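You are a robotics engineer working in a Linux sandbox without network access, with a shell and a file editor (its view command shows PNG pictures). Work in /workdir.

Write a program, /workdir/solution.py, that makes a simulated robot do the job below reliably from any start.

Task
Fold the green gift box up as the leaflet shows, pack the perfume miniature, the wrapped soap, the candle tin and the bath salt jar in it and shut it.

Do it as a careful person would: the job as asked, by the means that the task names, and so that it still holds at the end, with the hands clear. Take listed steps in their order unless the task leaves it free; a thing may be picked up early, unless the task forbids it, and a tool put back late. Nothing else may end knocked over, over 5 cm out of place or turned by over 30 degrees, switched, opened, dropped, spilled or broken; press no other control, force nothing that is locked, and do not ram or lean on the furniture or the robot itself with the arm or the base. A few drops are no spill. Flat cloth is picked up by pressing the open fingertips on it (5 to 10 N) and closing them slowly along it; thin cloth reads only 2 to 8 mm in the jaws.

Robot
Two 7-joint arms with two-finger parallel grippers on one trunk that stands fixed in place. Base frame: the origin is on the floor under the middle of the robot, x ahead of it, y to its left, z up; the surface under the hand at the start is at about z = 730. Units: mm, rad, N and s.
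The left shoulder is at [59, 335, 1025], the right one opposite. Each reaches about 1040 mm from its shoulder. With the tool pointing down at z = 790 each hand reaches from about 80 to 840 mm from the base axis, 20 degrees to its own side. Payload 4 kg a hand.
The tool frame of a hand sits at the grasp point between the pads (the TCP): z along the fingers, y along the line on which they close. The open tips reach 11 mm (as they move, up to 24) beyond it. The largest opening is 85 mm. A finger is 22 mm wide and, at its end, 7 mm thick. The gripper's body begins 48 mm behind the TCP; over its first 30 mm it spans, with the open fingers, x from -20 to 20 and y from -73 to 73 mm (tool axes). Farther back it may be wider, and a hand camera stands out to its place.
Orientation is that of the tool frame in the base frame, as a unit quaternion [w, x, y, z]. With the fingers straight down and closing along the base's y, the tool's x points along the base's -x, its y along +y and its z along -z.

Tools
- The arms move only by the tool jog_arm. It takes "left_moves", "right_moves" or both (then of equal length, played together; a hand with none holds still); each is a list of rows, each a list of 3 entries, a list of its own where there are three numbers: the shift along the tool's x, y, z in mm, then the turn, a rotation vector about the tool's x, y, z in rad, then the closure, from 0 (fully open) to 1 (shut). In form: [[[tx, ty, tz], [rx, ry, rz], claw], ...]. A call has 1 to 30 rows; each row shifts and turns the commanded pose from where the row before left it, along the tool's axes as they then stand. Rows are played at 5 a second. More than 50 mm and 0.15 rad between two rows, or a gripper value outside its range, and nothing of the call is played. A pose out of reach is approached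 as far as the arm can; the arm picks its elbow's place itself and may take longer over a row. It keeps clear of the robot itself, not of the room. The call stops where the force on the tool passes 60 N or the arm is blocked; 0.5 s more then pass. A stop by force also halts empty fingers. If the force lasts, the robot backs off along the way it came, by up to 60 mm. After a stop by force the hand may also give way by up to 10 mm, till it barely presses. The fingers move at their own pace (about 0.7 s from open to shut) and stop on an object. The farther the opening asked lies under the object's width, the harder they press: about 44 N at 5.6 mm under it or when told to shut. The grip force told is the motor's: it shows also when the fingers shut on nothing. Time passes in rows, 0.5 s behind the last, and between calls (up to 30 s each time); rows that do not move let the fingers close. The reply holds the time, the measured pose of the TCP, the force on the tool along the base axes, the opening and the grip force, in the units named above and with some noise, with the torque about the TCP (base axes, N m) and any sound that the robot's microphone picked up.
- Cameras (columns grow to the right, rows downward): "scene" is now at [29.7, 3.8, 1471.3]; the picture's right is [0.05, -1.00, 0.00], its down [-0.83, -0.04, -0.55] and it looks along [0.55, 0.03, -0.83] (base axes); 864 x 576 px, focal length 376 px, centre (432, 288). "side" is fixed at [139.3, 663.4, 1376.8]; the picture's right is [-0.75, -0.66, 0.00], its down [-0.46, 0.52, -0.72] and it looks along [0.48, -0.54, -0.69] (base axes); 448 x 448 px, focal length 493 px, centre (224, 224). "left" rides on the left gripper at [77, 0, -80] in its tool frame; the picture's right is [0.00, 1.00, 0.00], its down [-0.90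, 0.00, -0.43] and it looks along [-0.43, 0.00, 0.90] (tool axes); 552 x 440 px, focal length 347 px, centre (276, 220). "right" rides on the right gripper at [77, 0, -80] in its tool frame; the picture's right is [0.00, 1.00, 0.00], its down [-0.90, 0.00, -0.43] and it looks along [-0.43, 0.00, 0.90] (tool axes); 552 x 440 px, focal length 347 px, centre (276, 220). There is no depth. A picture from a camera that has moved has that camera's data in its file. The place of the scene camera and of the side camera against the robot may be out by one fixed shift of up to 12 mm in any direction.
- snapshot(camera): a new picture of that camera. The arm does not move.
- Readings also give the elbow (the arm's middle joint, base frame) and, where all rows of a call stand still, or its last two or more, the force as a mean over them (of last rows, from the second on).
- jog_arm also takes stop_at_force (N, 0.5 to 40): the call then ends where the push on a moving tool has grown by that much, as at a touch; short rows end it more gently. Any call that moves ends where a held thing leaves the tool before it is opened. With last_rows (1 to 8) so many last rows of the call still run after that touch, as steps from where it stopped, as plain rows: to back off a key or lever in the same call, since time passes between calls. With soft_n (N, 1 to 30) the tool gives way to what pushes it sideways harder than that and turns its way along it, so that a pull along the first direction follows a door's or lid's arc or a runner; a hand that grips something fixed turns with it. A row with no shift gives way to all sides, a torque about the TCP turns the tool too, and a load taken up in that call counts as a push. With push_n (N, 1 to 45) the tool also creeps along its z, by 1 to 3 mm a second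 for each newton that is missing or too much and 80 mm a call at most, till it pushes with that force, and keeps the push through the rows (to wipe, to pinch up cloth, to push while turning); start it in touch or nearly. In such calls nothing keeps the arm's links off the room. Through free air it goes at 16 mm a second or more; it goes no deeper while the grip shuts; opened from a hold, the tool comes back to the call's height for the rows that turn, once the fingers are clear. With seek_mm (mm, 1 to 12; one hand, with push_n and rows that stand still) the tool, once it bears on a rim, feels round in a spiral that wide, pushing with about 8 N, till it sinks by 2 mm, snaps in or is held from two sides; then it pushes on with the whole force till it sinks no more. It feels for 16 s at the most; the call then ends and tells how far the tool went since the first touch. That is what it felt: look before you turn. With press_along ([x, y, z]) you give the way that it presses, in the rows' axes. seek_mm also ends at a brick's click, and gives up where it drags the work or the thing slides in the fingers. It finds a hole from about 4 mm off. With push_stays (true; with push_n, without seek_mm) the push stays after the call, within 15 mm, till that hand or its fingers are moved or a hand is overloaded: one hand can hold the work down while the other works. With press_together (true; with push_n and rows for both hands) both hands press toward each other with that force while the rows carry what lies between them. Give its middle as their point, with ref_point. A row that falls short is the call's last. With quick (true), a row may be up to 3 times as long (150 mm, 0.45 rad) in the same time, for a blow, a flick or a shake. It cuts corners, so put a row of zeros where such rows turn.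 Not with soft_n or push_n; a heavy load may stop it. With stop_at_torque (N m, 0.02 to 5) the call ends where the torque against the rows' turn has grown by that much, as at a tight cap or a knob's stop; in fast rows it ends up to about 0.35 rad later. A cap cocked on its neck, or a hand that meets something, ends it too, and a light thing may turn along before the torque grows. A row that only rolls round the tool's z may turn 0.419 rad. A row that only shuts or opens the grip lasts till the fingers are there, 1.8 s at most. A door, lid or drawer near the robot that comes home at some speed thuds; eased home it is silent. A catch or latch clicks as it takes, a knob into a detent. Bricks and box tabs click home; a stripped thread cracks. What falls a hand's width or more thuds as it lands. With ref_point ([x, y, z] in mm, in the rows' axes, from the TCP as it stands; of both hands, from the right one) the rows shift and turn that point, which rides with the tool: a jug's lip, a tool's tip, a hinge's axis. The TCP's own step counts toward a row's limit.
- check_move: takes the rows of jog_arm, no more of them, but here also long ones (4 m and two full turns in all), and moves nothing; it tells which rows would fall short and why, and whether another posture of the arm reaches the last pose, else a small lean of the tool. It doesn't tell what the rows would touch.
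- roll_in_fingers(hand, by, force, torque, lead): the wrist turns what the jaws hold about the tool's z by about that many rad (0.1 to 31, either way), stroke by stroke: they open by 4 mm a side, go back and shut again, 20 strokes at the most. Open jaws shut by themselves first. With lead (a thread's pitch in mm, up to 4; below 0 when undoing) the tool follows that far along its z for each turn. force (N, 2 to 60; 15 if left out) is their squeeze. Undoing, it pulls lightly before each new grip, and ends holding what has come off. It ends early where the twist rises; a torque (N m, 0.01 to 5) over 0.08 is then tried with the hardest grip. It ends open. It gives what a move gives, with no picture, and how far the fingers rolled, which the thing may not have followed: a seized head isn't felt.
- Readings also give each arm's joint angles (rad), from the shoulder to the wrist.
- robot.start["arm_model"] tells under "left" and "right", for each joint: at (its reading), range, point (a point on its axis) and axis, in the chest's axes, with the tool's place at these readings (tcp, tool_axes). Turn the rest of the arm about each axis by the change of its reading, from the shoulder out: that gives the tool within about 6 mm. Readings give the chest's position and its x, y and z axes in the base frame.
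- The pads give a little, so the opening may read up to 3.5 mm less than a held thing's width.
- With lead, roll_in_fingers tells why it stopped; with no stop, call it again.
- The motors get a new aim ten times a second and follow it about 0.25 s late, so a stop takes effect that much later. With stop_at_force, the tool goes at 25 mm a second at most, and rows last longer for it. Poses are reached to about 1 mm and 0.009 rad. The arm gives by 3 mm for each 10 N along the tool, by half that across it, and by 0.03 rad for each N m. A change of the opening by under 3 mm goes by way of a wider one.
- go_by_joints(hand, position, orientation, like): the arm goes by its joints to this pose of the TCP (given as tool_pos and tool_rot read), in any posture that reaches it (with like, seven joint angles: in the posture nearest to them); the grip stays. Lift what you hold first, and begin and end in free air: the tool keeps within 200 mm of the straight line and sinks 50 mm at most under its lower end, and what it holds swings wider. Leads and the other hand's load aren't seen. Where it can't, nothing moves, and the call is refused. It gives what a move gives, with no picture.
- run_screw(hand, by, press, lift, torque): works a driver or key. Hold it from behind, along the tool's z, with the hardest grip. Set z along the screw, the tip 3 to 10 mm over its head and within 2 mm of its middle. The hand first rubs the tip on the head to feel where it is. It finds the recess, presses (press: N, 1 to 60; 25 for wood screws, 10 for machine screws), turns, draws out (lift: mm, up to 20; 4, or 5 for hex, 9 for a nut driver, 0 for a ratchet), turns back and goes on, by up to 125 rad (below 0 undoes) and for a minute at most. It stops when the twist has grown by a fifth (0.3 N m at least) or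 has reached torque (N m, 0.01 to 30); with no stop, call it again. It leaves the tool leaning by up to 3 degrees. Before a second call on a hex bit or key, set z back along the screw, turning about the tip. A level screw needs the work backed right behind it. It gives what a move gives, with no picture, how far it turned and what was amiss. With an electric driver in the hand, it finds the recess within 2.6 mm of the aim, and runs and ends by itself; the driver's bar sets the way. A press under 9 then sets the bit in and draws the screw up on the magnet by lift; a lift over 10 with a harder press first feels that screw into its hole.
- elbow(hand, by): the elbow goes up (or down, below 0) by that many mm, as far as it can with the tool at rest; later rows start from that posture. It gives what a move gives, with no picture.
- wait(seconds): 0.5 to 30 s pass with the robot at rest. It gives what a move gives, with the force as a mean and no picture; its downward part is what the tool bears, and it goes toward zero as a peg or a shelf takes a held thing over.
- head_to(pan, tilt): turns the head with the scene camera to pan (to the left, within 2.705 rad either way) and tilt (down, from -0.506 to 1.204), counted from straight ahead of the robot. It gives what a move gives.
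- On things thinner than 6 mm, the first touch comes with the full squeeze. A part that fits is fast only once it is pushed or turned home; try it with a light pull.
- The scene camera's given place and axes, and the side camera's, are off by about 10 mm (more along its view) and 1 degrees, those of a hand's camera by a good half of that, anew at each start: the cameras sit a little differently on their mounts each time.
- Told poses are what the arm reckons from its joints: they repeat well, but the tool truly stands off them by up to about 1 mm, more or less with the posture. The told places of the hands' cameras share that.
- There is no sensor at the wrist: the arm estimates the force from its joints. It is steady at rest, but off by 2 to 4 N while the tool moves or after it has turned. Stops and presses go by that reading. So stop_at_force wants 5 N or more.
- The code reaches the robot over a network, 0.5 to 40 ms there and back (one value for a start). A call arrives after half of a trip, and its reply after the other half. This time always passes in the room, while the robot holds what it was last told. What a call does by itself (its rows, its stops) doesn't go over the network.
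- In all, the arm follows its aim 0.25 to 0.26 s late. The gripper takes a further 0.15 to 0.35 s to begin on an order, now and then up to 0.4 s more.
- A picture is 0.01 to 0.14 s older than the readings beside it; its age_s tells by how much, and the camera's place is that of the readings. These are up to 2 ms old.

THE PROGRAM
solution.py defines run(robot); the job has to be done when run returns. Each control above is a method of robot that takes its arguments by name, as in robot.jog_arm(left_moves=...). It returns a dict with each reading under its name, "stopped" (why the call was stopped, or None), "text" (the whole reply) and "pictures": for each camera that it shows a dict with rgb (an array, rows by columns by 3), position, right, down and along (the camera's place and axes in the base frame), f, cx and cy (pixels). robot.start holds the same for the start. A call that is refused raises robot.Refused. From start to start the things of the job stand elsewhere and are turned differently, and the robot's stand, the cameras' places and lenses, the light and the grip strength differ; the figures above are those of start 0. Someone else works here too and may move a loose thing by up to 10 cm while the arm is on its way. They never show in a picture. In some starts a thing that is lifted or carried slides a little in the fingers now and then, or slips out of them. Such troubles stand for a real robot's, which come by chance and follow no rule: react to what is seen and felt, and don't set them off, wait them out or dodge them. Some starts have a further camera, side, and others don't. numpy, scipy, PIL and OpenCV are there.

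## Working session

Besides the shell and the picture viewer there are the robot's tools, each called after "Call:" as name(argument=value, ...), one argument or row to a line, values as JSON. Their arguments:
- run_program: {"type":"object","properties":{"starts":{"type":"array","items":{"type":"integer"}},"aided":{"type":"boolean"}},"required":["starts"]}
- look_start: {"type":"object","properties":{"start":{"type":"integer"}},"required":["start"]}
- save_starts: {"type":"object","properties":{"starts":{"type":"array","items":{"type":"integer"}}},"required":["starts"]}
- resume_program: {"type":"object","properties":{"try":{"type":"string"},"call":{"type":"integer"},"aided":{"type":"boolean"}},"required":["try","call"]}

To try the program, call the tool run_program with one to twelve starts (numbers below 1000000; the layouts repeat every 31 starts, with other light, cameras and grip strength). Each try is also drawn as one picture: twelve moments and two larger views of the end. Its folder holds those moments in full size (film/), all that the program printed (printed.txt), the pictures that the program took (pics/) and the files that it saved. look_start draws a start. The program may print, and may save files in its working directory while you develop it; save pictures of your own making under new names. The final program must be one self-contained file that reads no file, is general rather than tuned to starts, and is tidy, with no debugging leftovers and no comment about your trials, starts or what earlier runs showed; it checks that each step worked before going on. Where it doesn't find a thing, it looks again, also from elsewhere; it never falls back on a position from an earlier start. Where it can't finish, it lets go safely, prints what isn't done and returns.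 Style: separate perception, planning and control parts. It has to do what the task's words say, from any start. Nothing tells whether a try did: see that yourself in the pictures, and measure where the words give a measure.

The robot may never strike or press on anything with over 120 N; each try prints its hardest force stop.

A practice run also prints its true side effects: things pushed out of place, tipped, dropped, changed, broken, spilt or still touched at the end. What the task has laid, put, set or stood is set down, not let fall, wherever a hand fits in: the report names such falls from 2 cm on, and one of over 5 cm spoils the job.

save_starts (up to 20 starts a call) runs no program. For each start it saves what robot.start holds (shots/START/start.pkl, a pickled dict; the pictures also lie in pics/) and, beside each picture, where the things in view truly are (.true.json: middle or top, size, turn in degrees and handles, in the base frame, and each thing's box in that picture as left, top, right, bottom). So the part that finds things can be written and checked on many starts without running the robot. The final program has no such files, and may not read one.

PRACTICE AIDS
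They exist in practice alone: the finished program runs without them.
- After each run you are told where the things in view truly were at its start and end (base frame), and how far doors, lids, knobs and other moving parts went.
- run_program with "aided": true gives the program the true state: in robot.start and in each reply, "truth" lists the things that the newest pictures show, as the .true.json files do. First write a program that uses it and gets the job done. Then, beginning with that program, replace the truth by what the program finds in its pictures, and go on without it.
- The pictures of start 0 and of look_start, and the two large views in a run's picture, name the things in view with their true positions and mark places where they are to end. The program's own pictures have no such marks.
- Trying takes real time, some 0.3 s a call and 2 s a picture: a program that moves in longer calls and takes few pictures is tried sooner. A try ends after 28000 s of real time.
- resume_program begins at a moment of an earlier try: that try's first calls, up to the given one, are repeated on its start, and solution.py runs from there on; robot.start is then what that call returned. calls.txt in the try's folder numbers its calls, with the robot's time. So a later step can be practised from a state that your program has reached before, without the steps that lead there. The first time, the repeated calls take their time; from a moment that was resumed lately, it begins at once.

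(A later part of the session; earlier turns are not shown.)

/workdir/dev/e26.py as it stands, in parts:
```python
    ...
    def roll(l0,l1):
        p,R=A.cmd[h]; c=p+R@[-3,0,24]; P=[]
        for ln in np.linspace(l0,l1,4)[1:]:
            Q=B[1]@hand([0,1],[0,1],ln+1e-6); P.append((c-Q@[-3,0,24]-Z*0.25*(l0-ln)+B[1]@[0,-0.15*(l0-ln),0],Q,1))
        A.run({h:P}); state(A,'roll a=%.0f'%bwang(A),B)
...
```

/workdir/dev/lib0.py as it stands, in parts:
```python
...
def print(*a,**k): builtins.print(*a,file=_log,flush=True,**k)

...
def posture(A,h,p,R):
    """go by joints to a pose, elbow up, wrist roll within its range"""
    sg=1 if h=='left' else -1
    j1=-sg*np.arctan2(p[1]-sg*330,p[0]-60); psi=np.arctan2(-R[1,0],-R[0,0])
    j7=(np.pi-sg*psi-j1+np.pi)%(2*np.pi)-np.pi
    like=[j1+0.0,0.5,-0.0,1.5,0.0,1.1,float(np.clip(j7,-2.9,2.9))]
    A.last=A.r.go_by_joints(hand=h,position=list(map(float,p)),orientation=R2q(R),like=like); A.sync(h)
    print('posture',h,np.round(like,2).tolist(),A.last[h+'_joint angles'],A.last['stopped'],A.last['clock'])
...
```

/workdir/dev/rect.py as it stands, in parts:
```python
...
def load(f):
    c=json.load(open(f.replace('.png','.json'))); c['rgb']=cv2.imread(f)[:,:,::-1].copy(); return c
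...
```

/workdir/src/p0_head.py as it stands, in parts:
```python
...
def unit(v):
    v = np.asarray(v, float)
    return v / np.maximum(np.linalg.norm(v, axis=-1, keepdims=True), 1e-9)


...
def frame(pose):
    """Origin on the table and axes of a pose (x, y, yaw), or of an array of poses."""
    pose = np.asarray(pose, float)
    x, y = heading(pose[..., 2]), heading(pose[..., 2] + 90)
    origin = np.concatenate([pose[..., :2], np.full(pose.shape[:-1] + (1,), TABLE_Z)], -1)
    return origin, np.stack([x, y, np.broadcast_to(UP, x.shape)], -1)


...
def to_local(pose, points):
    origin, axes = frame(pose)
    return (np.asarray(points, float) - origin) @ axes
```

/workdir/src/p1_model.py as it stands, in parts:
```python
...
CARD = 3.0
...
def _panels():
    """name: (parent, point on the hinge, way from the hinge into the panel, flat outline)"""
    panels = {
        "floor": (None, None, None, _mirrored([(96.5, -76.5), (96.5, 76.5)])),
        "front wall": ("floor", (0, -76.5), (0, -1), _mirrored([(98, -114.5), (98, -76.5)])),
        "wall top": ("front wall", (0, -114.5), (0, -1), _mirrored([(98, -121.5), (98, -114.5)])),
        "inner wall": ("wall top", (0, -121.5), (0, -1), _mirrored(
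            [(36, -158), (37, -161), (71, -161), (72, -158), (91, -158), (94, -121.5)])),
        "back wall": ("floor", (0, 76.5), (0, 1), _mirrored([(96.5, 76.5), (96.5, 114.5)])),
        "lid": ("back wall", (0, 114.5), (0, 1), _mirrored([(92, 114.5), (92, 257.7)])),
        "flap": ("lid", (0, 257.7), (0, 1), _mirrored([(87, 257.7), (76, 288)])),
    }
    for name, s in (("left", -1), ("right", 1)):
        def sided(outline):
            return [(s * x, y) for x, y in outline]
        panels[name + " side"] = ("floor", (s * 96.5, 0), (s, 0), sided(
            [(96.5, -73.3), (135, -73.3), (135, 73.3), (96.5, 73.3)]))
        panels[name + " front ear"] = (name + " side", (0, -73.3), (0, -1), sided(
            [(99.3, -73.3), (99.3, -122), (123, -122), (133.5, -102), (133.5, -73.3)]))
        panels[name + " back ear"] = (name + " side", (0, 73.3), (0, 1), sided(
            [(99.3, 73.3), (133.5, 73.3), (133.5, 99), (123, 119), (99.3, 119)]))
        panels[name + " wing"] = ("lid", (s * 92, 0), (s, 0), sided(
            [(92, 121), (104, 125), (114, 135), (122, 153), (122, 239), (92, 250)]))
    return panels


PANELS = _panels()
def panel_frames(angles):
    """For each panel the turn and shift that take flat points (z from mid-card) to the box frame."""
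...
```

View /workdir/v/m.png

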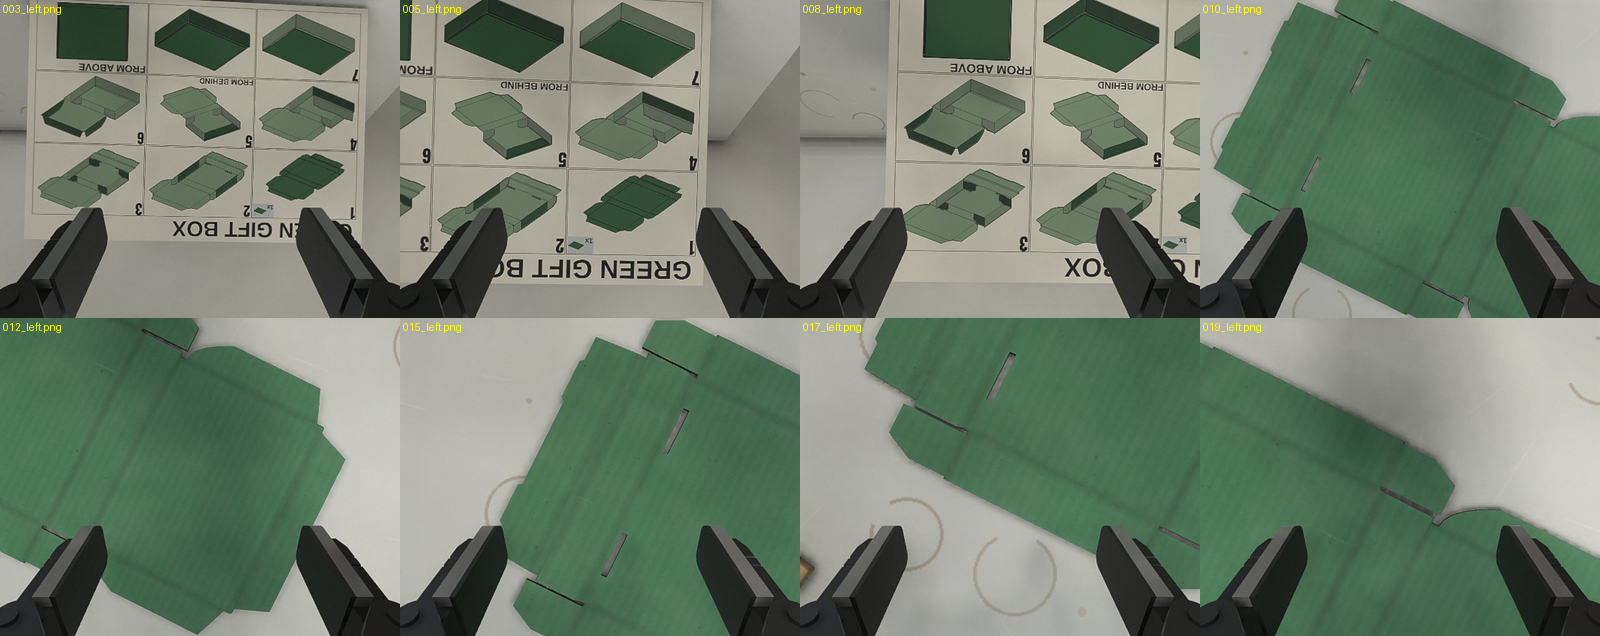

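```bash
cd /workdir; cat >> src/p1_model.py <<'E'
class Blank:
    """The flat card: which panel lies where, and points along the panels' edges."""

    NAMES = list(PANELS)
    CORNER, SCALE = vec(-140, -170), 2.0

    def __init__(self):
        self.map = np.full((940, 560), -1, np.int16)
        for index, name in enumerate(self.NAMES):
            outline = (np.array(PANELS[name][3]) - self.CORNER) * self.SCALE - 0.5
            cv2.fillPoly(self.map, [np.round(outline * 8).astype(np.int32)], index, shift=3)
        owner, points, normals = [], [], []
        for index, name in enumerate(self.NAMES):
            outline = np.array(PANELS[name][3], float)
            following = np.roll(outline, -1, 0)
            spin = np.sign(np.sum(outline[:, 0] * following[:, 1] - outline[:, 1] * following[:, 0]))
            for a, b in zip(outline, following):
                length = np.linalg.norm(b - a)
                if length > 8:
                    for s in np.linspace(3, length - 3, int(length / 4)):
                        owner.append(index)
                        points.append([*(a + (b - a) * s / length), 0])
                        normals.append(spin * vec(b[1] - a[1], a[0] - b[0], 0) / length)
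        self.owner, self.points, self.normals = np.array(owner), np.array(points), np.array(normals)
        self.is_cut = self.panel_at(self.points + self.normals * 0.9) < 0

    def panel_at(self, flat):
        col, row = np.floor((flat[..., :2] - self.CORNER) * self.SCALE).astype(int).T
        inside = (col >= 0) & (col < self.map.shape[1]) & (row >= 0) & (row < self.map.shape[0])
        return np.where(inside, self.map[row * inside, col * inside], -1)

    def placed(self, pose, angles):
        """Turns and shifts of all panels in the base frame, in the order of NAMES."""
        origin, axes = frame(pose)
        frames = panel_frames(angles)
        return (np.array([axes @ frames[n][0] for n in self.NAMES]),
                np.array([origin + axes @ frames[n][1] for n in self.NAMES]))

    def first_hit(self, rots, shifts, eye, rays):
        """Distance along each ray to the nearest panel (inf where there is none)."""
        nearest = np.full(len(rays), np.inf)
        for index, (rot, shift) in enumerate(zip(rots, shifts)):
            start, way = (eye - shift) @ rot, rays @ rot
            slope = np.where(np.abs(way[:, 2]) < 1e-6, 1e-6, way[:, 2])
            for face in (-CARD / 2, CARD / 2):
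                far = (face - start[2]) / slope
                hit = (far > 0) & (self.panel_at(start + way * far[:, None]) == index)
                nearest = np.where(hit, np.minimum(nearest, far), nearest)
        return nearest


BLANK = Blank()
TIP = 24.0      # shut fingertips beyond the grasp point
WRIST = 309.5   # wrist's middle behind the grasp point


def hand_balls(opening=0.0):
    """Balls (x, y, z, radius) in the tool frame that wrap a hand up to its wrist."""
    balls = [(0, 0, -90, 42), (0, 0, -130, 44), (0, 0, -175, 46), (0, 0, -220, 46), (0, 0, -265, 46),
             (0, 0, -WRIST, 50), (-40, 0, -103, 21)]
    for s in (-1, 1):
        balls += [(0, s * (opening / 2 + 3), 14, 11), (0, s * (opening / 2 + 3), -3, 13),
                  (0, s * (opening / 2 + 4), -24, 20), (0, s * (22 + opening / 4), -46, 22),
                  (0, s * (42 + opening / 8), -63, 22), (82, s * 24, -99, 23)]
    return np.array(balls, float)


E
cat > src/p2_percept.py <<'E'
# ======================================================================================
# Perception
# ======================================================================================

class Camera:
    """What is learnt about one camera: its colour cast and the error of its told place."""

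    def __init__(self, name):
        self.name = name
        self.gains = None
        self.mount = np.zeros(6)    # shift (mm) and turn (degrees) in the camera's own axes
        self.spread = vec(12, 12, 15, 1.2, 1.2, 1.2) if name == "scene" else vec(7, 7, 7, 0.8, 0.8, 0.8)

    def balance(self, rgb):
        """Take the white table, the largest bright area, as neutral."""
        pixels = rgb[::3, ::3].reshape(-1, 3) + 1.0
        pixels = pixels[(pixels[:, 1] < 1.4 * pixels[:, 0]) & (pixels.max(1) < 254)]
        pixels = pixels[pixels.sum(1) >= np.percentile(pixels.sum(1), 60)]
        self.gains = np.median(pixels[:, 1:2] / pixels, 0)


class View:
    """One picture, with the balls of the robot that may hide things in it."""

    def __init__(self, camera, picture, balls):
        self.camera, self.balls = camera, balls
        if camera.gains is None:
            camera.balance(picture["rgb"])
        self.rgb = (picture["rgb"] * camera.gains).astype(np.float32)
        self.told_eye = np.array(picture["position"], float)
        told = np.stack([picture["right"], picture["down"], picture["along"]], 1)
        self.told_axes = Rotation.from_matrix(told).as_matrix()
        self.f, self.centre = picture["f"], vec(picture["cx"], picture["cy"]) - 0.5
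        self.size = vec(*self.rgb.shape[1::-1])
        self.green = self.rgb[..., 1] - self.rgb[..., 0]
        self.light = self.rgb[..., 1] + self.rgb[..., 0] + 16

    def place(self, mount=None):
        mount = self.camera.mount if mount is None else mount
        return (self.told_eye + self.told_axes @ mount[:3],
                self.told_axes @ Rotation.from_rotvec(np.radians(mount[3:])).as_matrix())

    def project(self, points, mount=None):
        eye, axes = self.place(mount)
        local = (points - eye) @ axes
        return self.centre + self.f * local[..., :2] / np.maximum(local[..., 2:], 1.0)

    def rays(self, pixels):
        flat = (pixels - self.centre) / self.f
        return unit(np.concatenate([flat, np.ones_like(flat[..., :1])], -1)) @ self.place()[1].T

    def shows(self, points, margin=4):
        """Whether points lie in the picture and are not hidden by the robot."""
        pixels, eye = self.project(points), self.place()[0]
        seen = np.all((pixels > margin) & (pixels < self.size - 1 - margin), -1)
        reach, rays = np.linalg.norm(points - eye, axis=-1), unit(points - eye)
        for *middle, radius in self.balls:
            offset = middle - eye
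            span = offset @ offset
            if span > (radius + 12) ** 2:
                along = rays @ offset
                seen &= (along < 0) | (along > reach) | (span - along ** 2 > (radius + 3) ** 2)
        return seen

    def sample(self, image, pixels):
        grid = pixels.reshape(-1, pixels.shape[-2], 2).astype(np.float32)
        values = cv2.remap(image, grid, None, cv2.INTER_LINEAR, borderMode=cv2.BORDER_REPLICATE)
        return values.reshape(pixels.shape[:-1] + image.shape[2:])

    def from_above(self, middle, half, step, z):
        """The picture laid on a level plane: colours, where they are valid, and each cell's place."""
        ticks = np.arange(-half, half + step / 2, step)
        x, y = np.meshgrid(middle[0] + ticks, middle[1] + ticks)
        points = np.stack([x, y, np.full_like(x, z)], -1)
        return self.sample(self.rgb, self.project(points)), self.shows(points, 0), points


def greenness(rgb):
    """About 1 on the card and 0 on everything that is not green."""
    red, green, blue = np.moveaxis(rgb, -1, 0)
    return np.clip((green - np.maximum(red, blue - 3)) / (green + 12) / 0.1 - 0.6, 0, 1)


def best_match(image, valid, template):
    """Highest score of a signed template on a 0..1 image, and the cell of the template's middle."""
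    signed = np.where(valid, 2 * image - 1, 0).astype(np.float32)
    scores = cv2.filter2D(signed, -1, template.astype(np.float32), borderType=cv2.BORDER_CONSTANT)
    cell = np.unravel_index(np.argmax(scores), scores.shape)
    return scores[cell] / np.abs(template).sum(), cell


def search_box(view, angles, middle, half, yaws):
    """Coarse pose of the box by its green shape: (score, pose)."""
    step, size = 4.0, 90
    rgb, valid, points = view.from_above(middle, half + 300, step, TABLE_Z + CARD)
    green, eye, found = greenness(rgb), view.place()[0], []
    for yaw in yaws:
        shape = np.zeros((2 * size + 1,) * 2, np.uint8)
        for name, rot, shift in zip(BLANK.NAMES, *BLANK.placed(vec(*middle[:2], yaw), angles)):
            corners = np.array(PANELS[name][3]) @ rot[:, :2].T + shift
            corners = eye + (corners - eye) * (TABLE_Z + CARD - eye[2]) / (corners[:, 2:] - eye[2])
            cells = (corners[:, :2] - middle[:2]) / step + size
            cv2.fillPoly(shape, [np.round(cells).astype(np.int32)], 1)
        ring = cv2.dilate(shape, np.ones((13, 13), np.uint8)) - shape
        score, cell = best_match(green, valid, shape / shape.sum() - ring / ring.sum())
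        found.append((score, vec(*points[cell][:2], yaw)))
    return max(found, key=lambda f: f[0])


class Outline:
    """The points of the model at which a view should show green end."""

    def __init__(self, view, pose, angles):
        self.view = view
        rots, shifts = BLANK.placed(pose, angles)
        eye = view.place()[0]
        rot, shift = rots[BLANK.owner], shifts[BLANK.owner]
        middle = np.einsum("nij,nj->ni", rot, BLANK.points) + shift
        outward = np.einsum("nij,nj->ni", rot, BLANK.normals)
        facing = np.sum(unit(eye - middle) * rot[:, :, 2], 1)
        face = np.sign(facing)[:, None] * CARD / 2
        points = middle + face * rot[:, :, 2]
        pixels = view.project(points)
        along = unit(view.project(points + np.cross(outward, rot[:, :, 2])) - pixels)
        normals = along[:, ::-1] * [1, -1]
        normals *= np.sign(np.sum(normals * (view.project(points + outward) - pixels), 1))[:, None]
        reach = np.linalg.norm(points - eye, axis=1)
        rim = np.sum(normals * (view.project(middle - face * rot[:, :, 2]) - pixels), 1)
        inner = BLANK.first_hit(rots, shifts, eye, view.rays(pixels - 2 * normals))
        own = BLANK.first_hit(rots, shifts, eye, unit(points - outward - eye))
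        beyond = [BLANK.first_hit(rots, shifts, eye, view.rays(pixels + (np.maximum(rim, 0)[:, None] + d) * normals))
                  for d in (2, 4)]
        open_behind = np.isinf(beyond[0]) & np.isinf(beyond[1])
        shows_rim = BLANK.is_cut & (rim > 2.0) & (beyond[0] > reach + 6)
        keep = (view.shows(points) & (np.abs(facing) > 0.12) & (own > reach - 3) & np.isfinite(inner)
                & ((open_behind & (BLANK.is_cut | (rim < 0.3))) | shows_rim))
        self.owner, self.flat = BLANK.owner[keep], (BLANK.points + face * UP)[keep]
        self.pixels, self.normals, self.scale = pixels[keep], normals[keep], reach[keep] / view.f

    def measure(self, span):
        """Look within span (mm) across each point for the end of green; set `targets` and `found`."""
        self.found, self.targets = np.zeros(len(self.pixels), bool), self.pixels
        if not len(self.pixels):
            return self
        limit = np.maximum(span / self.scale, 1.5)
        steps = np.arange(-np.ceil(limit.max()) - 3, np.ceil(limit.max()) + 3.1, 0.5)
        line = self.pixels[:, None] + steps[None, :, None] * self.normals[:, None]
        beside = (self.normals[:, ::-1] * [1, -1])[:, None] * 1.5
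        green, light = (sum(self.view.sample(image, line + k * beside) for k in (-1, 0, 1))
                        for image in (self.view.green, self.view.light))
        drop = green[:, :-4] - green[:, 4:]
        hue = green / light
        inside, outside, offsets = hue[:, :-10], hue[:, 10:], steps[5:-5]
        fit = (inside > 0.13) & (outside < 0.62 * inside) & (np.abs(offsets) <= limit[:, None])
        merit = np.where(fit, drop[:, 3:-3] * (1 - 0.4 * (offsets / limit[:, None]) ** 2), 0)
        best = np.argmax(merit, 1)
        rows = np.arange(len(best))
        around = np.maximum(drop[rows[:, None], best[:, None] + np.arange(7)], 0)
        around = np.maximum(around - 0.4 * around[:, 3:4], 0)
        offset = offsets[best] + 0.5 * (around @ np.arange(-3, 4)) / np.maximum(around.sum(1), 1e-6)
        self.found = merit[rows, best] > 12
        self.targets = self.pixels + offset[:, None] * self.normals
        return self

    def misses(self, rots, shifts, mount=None):
        """Distances (pixels) from the found edges to the model's."""
        points = np.einsum("nij,nj->ni", rots[self.owner], self.flat) + shifts[self.owner]
        return np.sum((self.view.project(points, mount) - self.targets) * self.normals, 1)[self.found]


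def fit_box(views, pose, angles, free=(), cameras=(), spans=(8, 4, 2, 1.5)):
    """Refine the pose, the hinges named in `free` and the mounts of `cameras` on the edges in the views."""
    pose, angles = np.array(pose, float), dict(angles)
    start = np.concatenate([pose, [angles.get(n, 0.0) for n in free], np.zeros(6 * len(cameras))])
    spread = np.concatenate([[40, 40, 20], np.full(len(free), 12.0)] + [c.spread for c in cameras])

    def unpack(x):
        mounts = dict(zip(cameras, x[3 + len(free):].reshape(-1, 6)))
        return x[:3], {**angles, **dict(zip(free, x[3:]))}, mounts

    def residuals(x):
        at, folds, mounts = unpack(x)
        rots, shifts = BLANK.placed(at, folds)
        return np.concatenate([o.misses(rots, shifts, mounts.get(o.view.camera)) for o in outlines])

    x = np.concatenate([start[:3 + len(free)]] + [c.mount for c in cameras])
    for span in spans:
        outlines = [Outline(view, pose, angles).measure(span) for view in views]
        width = np.concatenate([np.maximum(span / 3 / o.scale[o.found], 0.5) for o in outlines])
        if len(width) < 20:
            break
        miss = residuals(x)
        slopes = np.stack([(residuals(x + step) - miss) / 0.02 for step in np.eye(len(x)) * 0.02], 1)
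        change = np.zeros(len(x))
        for _ in range(8):
            weight = 1 / (1 + ((miss + slopes @ change) / width) ** 2) / 2
            normal = slopes.T @ (slopes * weight[:, None]) + np.diag(spread ** -2.0)
            change = -np.linalg.solve(normal, slopes.T @ (weight * miss) + (x - start) / spread ** 2)
        x = x + change
        pose, angles, mounts = unpack(x)
        for camera, mount in mounts.items():
            camera.mount = mount
    return pose, angles, [Outline(view, pose, angles).measure(1.5) for view in views]


def agreement(outlines, panels=None):
    """How many of the expected edge points were found, and how many were expected."""
    wanted = [BLANK.NAMES.index(n) for n in panels or BLANK.NAMES]
    found = np.concatenate([o.found[np.isin(o.owner, wanted)] for o in outlines])
    return int(found.sum()), len(found)


E
cat > dev/pt.py <<'E'
import sys,glob,json,time,pickle,os
import numpy as np
np.set_printoptions(suppress=True,precision=2,linewidth=200)
exec(''.join(open(f).read() for f in sorted(glob.glob('/workdir/src/p[0-3]*.py'))))
def pic(f):
    c=json.load(open(f.replace('.png','.json'))); c['rgb']=cv2.imread(f)[:,:,::-1].copy(); return c
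def ownballs(p,w=0):
    ax=np.stack([p['right'],p['down'],p['along']],1); M=np.array([[0,-.9,-.43],[1,0,0],[0,-.43,.9]]); M=Rotation.from_matrix(M).as_matrix()
    R=ax@M.T; t=np.array(p['position'])-R@[77,0,-80]; b=hand_balls(w); return np.c_[b[:,:3]@R.T+t,b[:,3]]
def draw(o,sc=1.5):
    im=cv2.resize(np.clip(o.view.rgb,0,255).astype(np.uint8),None,fx=sc,fy=sc)
    for p,t,f in zip(o.pixels,o.targets,o.found):
        cv2.circle(im,tuple(np.round(((p+.5)*sc-.5)*8).astype(int)),8,(255,255,0) if f else (255,0,0),-1,cv2.LINE_AA,3)
    return im
def sheet(ims,cols,f='/workdir/v/m.png'):
    h=max(i.shape[0] for i in ims); w=max(i.shape[1] for i in ims); W=np.zeros((h*((len(ims)+cols-1)//cols),w*cols,3),np.uint8)
    for k,i in enumerate(ims): W[k//cols*h:k//cols*h+i.shape[0],k%cols*w:k%cols*w+i.shape[1]]=i
    cv2.imwrite(f,W[:,:,::-1])
def calib(s):
    d=f'/workdir/runs/042_start{s}/pics/'; C={n:Camera(n) for n in('scene','left','right')}
    sc=View(C['scene'],pic(d+'007_scene.png'),[]); t=time.time()
    score,pose=search_box(sc,{},vec(550,80),350,np.arange(-180,180,5)); pose,_,o=fit_box([sc],pose,{},spans=(15,8,4)); print('coarse',score,pose,agreement(o),time.time()-t)
    V=[]
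    for h in HANDS:
        if h=='left' and s==1: pass
        for f in sorted(glob.glob(d+f'*_{h}.png'))[1:4]:
            p=pic(f); V.append(View(C[h],p,ownballs(p)))
    return C,sc,V,pose
E
cat > dev/t1.py <<'E'
exec(open('/workdir/dev/pt.py').read())
for s in(13,21,1,5):
    C,sc,V,pose=calib(s); O=[]
    for h in HANDS:
        vs=[v for v in V if v.camera.name==h]
        if not vs: continue
        t=time.time(); p,_,o=fit_box(vs,pose,{},cameras=[C[h]],spans=(30,20,12,8,4,2,1.5)); O+=o
        r,sh=BLANK.placed(p,{}); print(s,h,p,C[h].mount,agreement(o),[x.misses(r,sh).std().round(2) for x in o],C[h].gains,round(time.time()-t,1))
    if s==13: sheet([draw(o,1) for o in O],3)
E
python3 dev/t1.py
```

```text
coarse 0.9584918022155762 [659.4   70.96  -9.14] (324, 326) 0.7154660224914551
13 left [645.64  66.18  -9.34] [ 1.41 -2.97  5.24  0.    0.85 -0.41] (683, 688) [np.float64(0.39), np.float64(0.45), np.float64(0.49)] [1.   1.   1.05] 0.4
13 right [635.13  67.66 -10.14] [-4.29  4.21 -1.34  0.46 -0.06 -0.71] (676, 684) [np.float64(0.43), np.float64(0.49), np.float64(0.47)] [0.97 1.   1.06] 0.3Traceback (most recent call last):
  File "/workdir/dev/t1.py", line 3, in <module>
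    C,sc,V,pose=calib(s); O=[]
                ~~~~~^^^
  File "<string>", line 21, in calib
  File "<string>", line 6, in pic
FileNotFoundError: [Errno 2] No such file or directory: '/workdir/runs/042_start21/pics/007_scene.json'
```

View /workdir/v/m.png

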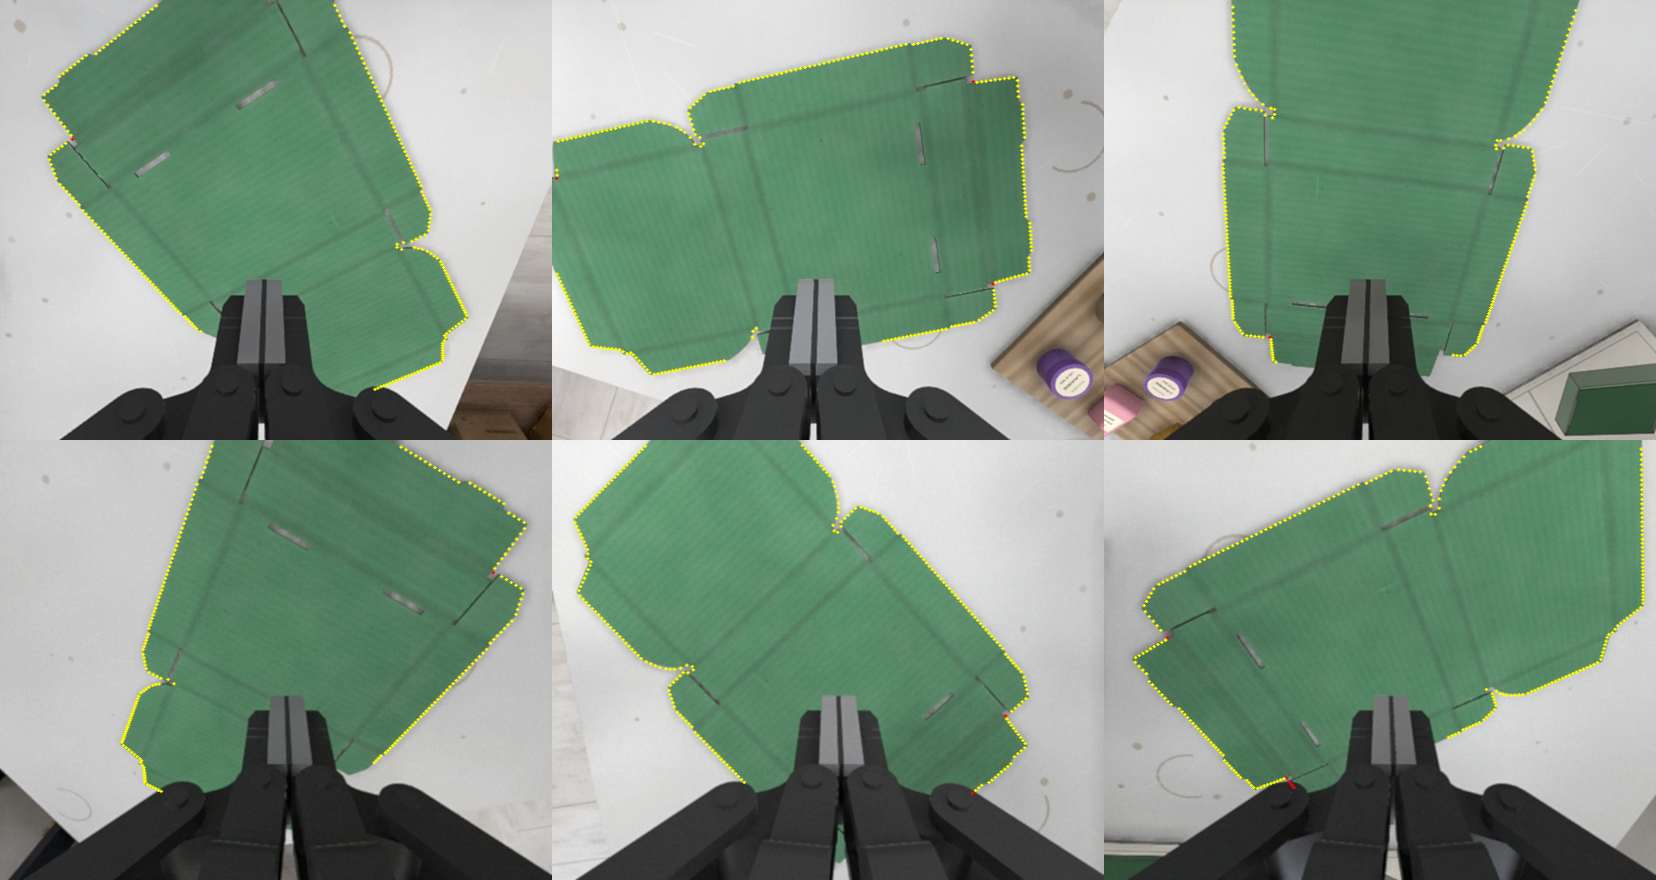

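```bash
cd /workdir; sed -i "s#pic(d+'007_scene.png')#pic(sorted(glob.glob(d+'*scene.png'))[1])#" dev/pt.py; cat > dev/t1.py <<'E'
exec(open('/workdir/dev/pt.py').read())
from collections import defaultdict
R=defaultdict(list)
for s in(13,21,1,5):
    C,sc,V,pose=calib(s); O=[]
    for h in HANDS:
        vs=[v for v in V if v.camera.name==h]
        if not vs: continue
        t=time.time(); p,_,o=fit_box(vs,pose,{},cameras=[C[h]],spans=(30,20,12,8,4,2,1.5)); O+=o
        r,sh=BLANK.placed(p,{}); print(s,h,p,C[h].mount,agreement(o),np.array([x.misses(r,sh).std() for x in o]),C[h].gains,round(time.time()-t,1))
        for x in o:
            x.measure(2.5); m=x.misses(r,sh); eye=x.view.place()[0]
            rays=x.view.rays(x.targets[x.found]); P=to_local(p,eye+rays*((733-eye[2])/rays[:,2:]))
            for f,q,ow in zip(x.flat[x.found],P,x.owner[x.found]):
                i=np.argmin(np.linalg.norm(BLANK.points[:,:2]-f[:2],axis=1)+100*(BLANK.owner!=ow)); n=BLANK.normals[i]
                R[(BLANK.NAMES[ow].replace('left ','').replace('right ',''),round(abs(n[0]),2),round(n[1],2))].append((abs(f[0]),f[1],(q-f)[:2]@n[:2],np.sign(f[0])))
for k,v in sorted(R.items()):
    v=np.array(v); 
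    for grp in ([v] if k[0]!='inner wall' or k[1]>0.1 else [v[v[:,1]<-160],v[v[:,1]>-160]]):
        v=grp; u=v[:,0] if np.ptp(v[:,0])>np.ptp(v[:,1]) else v[:,1]; 
        if np.ptp(u)==0: continue
        c=np.polyfit(u,v[:,2],1); print(k,len(v),'x %.0f..%.0f y %.0f..%.0f'%(v[:,0].min(),v[:,0].max(),v[:,1].min(),v[:,1].max()),'out %.2f -> %.2f'%tuple(np.polyval(c,[u.min(),u.max()])),'L/R %.2f %.2f'%(v[v[:,3]<0,2].mean(),v[v[:,3]>0,2].mean()),'sd %.2f'%v[:,2].std())
E
python3 dev/t1.py 2>&1 | grep -v Warn
```

```text
coarse 0.9584918022155762 [659.4   70.96  -9.14] (324, 326) 0.6195974349975586
13 left [645.64  66.18  -9.34] [ 1.41 -2.97  5.24  0.    0.85 -0.41] (683, 688) [0.39 0.45 0.49] [1.   1.   1.05] 0.3
13 right [635.13  67.66 -10.14] [-4.29  4.21 -1.34  0.46 -0.06 -0.71] (676, 684) [0.43 0.49 0.47] [0.97 1.   1.06] 0.4
coarse 0.9618211984634399 [625.73 -75.17 -55.26] (319, 324) 0.6069703102111816
21 left [600.14 -65.39 -55.78] [ 0.27 -2.39 -1.38 -0.47  0.16 -0.5 ] (696, 701) [0.45 0.62 0.51] [1.   1.   0.99] 0.3
21 right [595.31 -55.65 -55.61] [ 0.13 -3.49 -3.75 -0.05 -0.11 -0.21] (753, 761) [0.42 0.5  0.45] [0.97 1.   1.05] 0.4
coarse 0.9346229434013368 [471.23 198.51  46.25] (327, 327) 0.6197657585144043
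1 left [487.51 191.11  46.91] [-0.58 -1.52 -1.18  0.11  0.49  0.13] (689, 694) [0.5  0.49 0.48] [0.97 1.   1.06] 0.3
1 right [474.   196.94  46.67] [-0.45  0.53 -1.32 -0.5   0.7  -0.33] (639, 645) [0.4  0.6  0.62] [0.98 1.   1.05] 0.3
coarse 0.931912302970886 [363.52 206.72 -91.19] (313, 325) 0.657099723815918
5 left [360.58 200.12 -92.2 ] [ 3.29 -0.63  9.05  0.59  0.37 -0.08] (711, 717) [0.42 0.64 0.73] [0.95 1.   1.04] 0.4
('back ear', np.float64(0.0), np.float64(1.0)) 171 x 102..120 y 119..119 out -0.11 -> -0.13 L/R -0.08 -0.15 sd 0.42
('back ear', np.float64(0.89), np.float64(0.46)) 175 x 124..132 y 102..116 out -0.46 -> -0.16 L/R -0.27 -0.35 sd 0.38
('back ear', np.float64(1.0), np.float64(-0.0)) 239 x 99..134 y 76..116 out -0.50 -> -0.98 L/R -0.64 -0.68 sd 0.28
('flap', np.float64(0.0), np.float64(1.0)) 306 x 2..73 y 288..288 out 0.14 -> 0.15 L/R 0.20 0.10 sd 0.38
('flap', np.float64(0.94), np.float64(0.34)) 119 x 77..86 y 261..285 out 0.39 -> -0.23 L/R 0.07 0.10 sd 0.31
('front ear', np.float64(0.0), np.float64(-1.0)) 149 x 102..120 y -122..-122 out 0.58 -> 0.47 L/R 0.50 0.55 sd 0.43
('front ear', np.float64(0.89), np.float64(-0.46)) 150 x 124..132 y -119..-105 out 0.16 -> -0.09 L/R 0.09 -0.03 sd 0.45
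('front ear', np.float64(1.0), np.float64(-0.0)) 230 x 134..134 y -99..-76 out -0.57 -> -0.58 L/R -0.46 -0.68 sd 0.43
('inner wall', np.float64(0.0), np.float64(-1.0)) 215 x 40..68 y -161..-161 out 0.12 -> 0.02 L/R 0.10 0.05 sd 0.21
('inner wall', np.float64(0.0), np.float64(-1.0)) 362 x 2..88 y -158..-158 out 0.06 -> 0.08 L/R 0.08 0.06 sd 0.18
('inner wall', np.float64(1.0), np.float64(-0.08)) 263 x 91..94 y -155..-124 out 0.08 -> 0.04 L/R 0.12 -0.01 sd 0.41
('lid', np.float64(0.0), np.float64(1.0)) 20 x 85..89 y 258..258 out 1.28 -> 0.90 L/R 1.03 0.83 sd 0.30
('lid', np.float64(1.0), np.float64(0.0)) 81 x 92..92 y 118..255 out 0.74 -> 0.72 L/R 0.70 0.75 sd 0.40
('side', np.float64(1.0), np.float64(-0.0)) 1264 x 135..135 y -70..70 out -0.13 -> -0.20 L/R -0.17 -0.16 sd 0.27
('wing', np.float64(0.32), np.float64(-0.95)) 62 x 95..101 y 122..124 out 0.11 -> -0.53 L/R -0.19 -0.20 sd 0.47
('wing', np.float64(0.34), np.float64(0.94)) 149 x 95..119 y 240..249 out 1.70 -> 1.07 L/R 1.28 1.46 sd 0.53
('wing', np.float64(0.71), np.float64(-0.71)) 108 x 106..112 y 127..133 out -1.15 -> -1.67 L/R -1.37 -1.44 sd 0.36
('wing', np.float64(0.91), np.float64(-0.41)) 140 x 115..121 y 138..150 out -1.65 -> -0.56 L/R -1.08 -1.14 sd 0.50
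('wing', np.float64(1.0), np.float64(-0.0)) 613 x 122..122 y 156..236 out 0.11 -> 0.06 L/R 0.11 0.07 sd 0.24
```

```bash
cd /workdir; python3 - <<'E'
s=open('src/p1_model.py').read()
s=s.replace("[(92, 114.5), (92, 257.7)]","[(92.7, 114.5), (92.7, 258.6)]").replace("[(87, 257.7), (76, 288)]","[(87.4, 257.7), (75.7, 288.1)]")
s=s.replace("[(96.5, -73.3), (135, -73.3), (135, 73.3), (96.5, 73.3)]","[(96.5, -73.3), (134.8, -73.3), (134.8, 73.3), (96.5, 73.3)]")
s=s.replace("[(99.3, -73.3), (99.3, -122), (123, -122), (133.5, -102), (133.5, -73.3)]","[(99.3, -73.3), (99.3, -122.5), (123, -122.5), (132.9, -103), (132.9, -73.3)]")
s=s.replace("[(99.3, 73.3), (133.5, 73.3), (133.5, 99), (123, 119), (99.3, 119)]","[(99.3, 73.3), (132.9, 73.3), (132.9, 99.4), (123, 118.9), (99.3, 118.9)]")
s=s.replace("[(92, 121), (104, 125), (114, 135), (122, 153), (122, 239), (92, 250)]","[(92, 120.8), (103.3, 125.6), (112.7, 136), (122.1, 154), (122.1, 240.1), (92, 251.9)]")
open('src/p1_model.py','w').write(s)
E
python3 dev/t1.py 2>&1 | grep -v Warn | sed 's/np.float64//g'; python3 - <<'E'
import pickle
for s in (21,13,1):
    D=pickle.load(open(f'/workdir/runs/042_start{s}/rec.pkl','rb')); print({k:v for k,v in D['truth']['green gift box'].items()})
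    for k,v in D['truth'].items():
        if 'pivot' in v: print(k,v['pivot'],v['size'],v['centre'])
E
```

```text
coarse 0.9640029668807986 [659.33  70.81  -9.16] (331, 333) 0.6195855140686035
13 left [645.47  66.33  -9.67] [ 2.19 -3.25  5.46 -0.06  0.72 -0.1 ] (690, 694) [0.24 0.14 0.25] [1.   1.   1.05] 0.3
13 right [634.97  67.84 -10.39] [-3.21  4.56 -1.21  0.51 -0.23 -0.48] (686, 693) [0.16 0.17 0.19] [0.97 1.   1.06] 0.3
coarse 0.9624634385108949 [625.67 -75.12 -55.26] (324, 329) 0.6336526870727539
21 left [600.13 -65.05 -56.15] [ 1.38 -2.44 -1.25 -0.48 -0.01 -0.16] (708, 715) [0.25 0.23 0.27] [1.   1.   0.99] 0.4
21 right [595.34 -55.73 -55.45] [-0.29 -3.01 -3.7   0.01 -0.03 -0.36] (757, 763) [0.14 0.29 0.16] [0.97 1.   1.05] 0.4
coarse 0.9280059337615967 [471.52 198.23  46.22] (332, 332) 0.6384255886077881
1 left [487.44 191.17  46.82] [-0.94 -1.24 -0.99  0.15  0.53  0.21] (694, 698) [0.15 0.15 0.23] [0.97 1.   1.06] 0.4
1 right [473.78 196.98  46.43] [ 0.27 -0.01 -1.1  -0.59  0.58 -0.09] (651, 658) [0.15 0.18 0.21] [0.98 1.   1.05] 0.3
coarse 0.931978702545166 [363.51 206.75 -91.11] (318, 333) 0.6446340084075928
5 left [360.41 200.06 -92.15] [ 2.92 -0.29  9.07  0.62  0.42 -0.12] (719, 724) [0.44 0.43 0.55] [0.95 1.   1.04] 0.3
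('back ear', (0.0), (1.0)) 174 x 102..120 y 119..119 out -0.08 -> -0.14 L/R -0.09 -0.13 sd 0.42
('back ear', (0.89), (0.45)) 175 x 124..132 y 102..116 out -0.24 -> -0.17 L/R -0.18 -0.23 sd 0.33
('back ear', (1.0), (-0.0)) 237 x 99..133 y 76..116 out 0.09 -> -0.76 L/R -0.20 -0.20 sd 0.34
('flap', (0.0), (1.0)) 294 x 0..73 y 288..288 out 0.06 -> 0.06 L/R 0.14 -0.00 sd 0.35
('flap', (0.93), (0.36)) 120 x 77..86 y 260..285 out 0.15 -> -0.05 L/R 0.02 0.06 sd 0.17
('front ear', (0.0), (-1.0)) 150 x 102..120 y -122..-122 out 0.13 -> 0.01 L/R 0.05 0.09 sd 0.44
('front ear', (0.89), (-0.45)) 150 x 124..132 y -120..-106 out -0.10 -> -0.08 L/R -0.03 -0.16 sd 0.44
('front ear', (1.0), (-0.0)) 231 x 133..133 y -100..-76 out -0.07 -> -0.08 L/R 0.04 -0.19 sd 0.40
('inner wall', (0.0), (-1.0)) 215 x 40..68 y -161..-161 out 0.07 -> -0.03 L/R 0.06 -0.02 sd 0.22
('inner wall', (0.0), (-1.0)) 362 x 2..88 y -158..-158 out 0.01 -> 0.04 L/R 0.03 0.01 sd 0.19
('inner wall', (1.0), (-0.08)) 262 x 91..94 y -155..-124 out 0.01 -> -0.04 L/R 0.05 -0.08 sd 0.39
('lid', (0.0), (1.0)) 22 x 86..90 y 259..259 out 0.54 -> -0.02 L/R 0.06 0.13 sd 0.34
('lid', (1.0), (0.0)) 83 x 93..93 y 118..256 out 0.09 -> 0.07 L/R 0.07 0.09 sd 0.32
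('side', (1.0), (-0.0)) 1264 x 135..135 y -70..70 out -0.02 -> -0.06 L/R -0.04 -0.04 sd 0.23
('wing', (0.36), (0.93)) 165 x 95..119 y 241..251 out 0.12 -> 0.04 L/R 0.05 0.09 sd 0.32
('wing', (0.39), (-0.92)) 84 x 95..101 y 122..124 out 0.30 -> 0.21 L/R 0.26 0.25 sd 0.33
('wing', (0.74), (-0.67)) 109 x 105..111 y 128..134 out -0.08 -> -0.25 L/R -0.14 -0.18 sd 0.26
('wing', (0.89), (-0.46)) 176 x 114..121 y 139..151 out -0.28 -> -0.02 L/R -0.12 -0.17 sd 0.25
('wing', (1.0), (-0.0)) 612 x 122..122 y 157..237 out 0.02 -> -0.00 L/R 0.04 -0.01 sd 0.16
{'name': 'green gift box', 'centre': [603.0, -65.0, 731.0], 'size': [193.0, 153.0, 3.0], 'yaw': -56.0, 'tilt': 0, 'foot_top_z': [730.0, 733.0]}Traceback (most recent call last):
  File "<stdin>", line 5, in <module>
KeyError: 'size'
```

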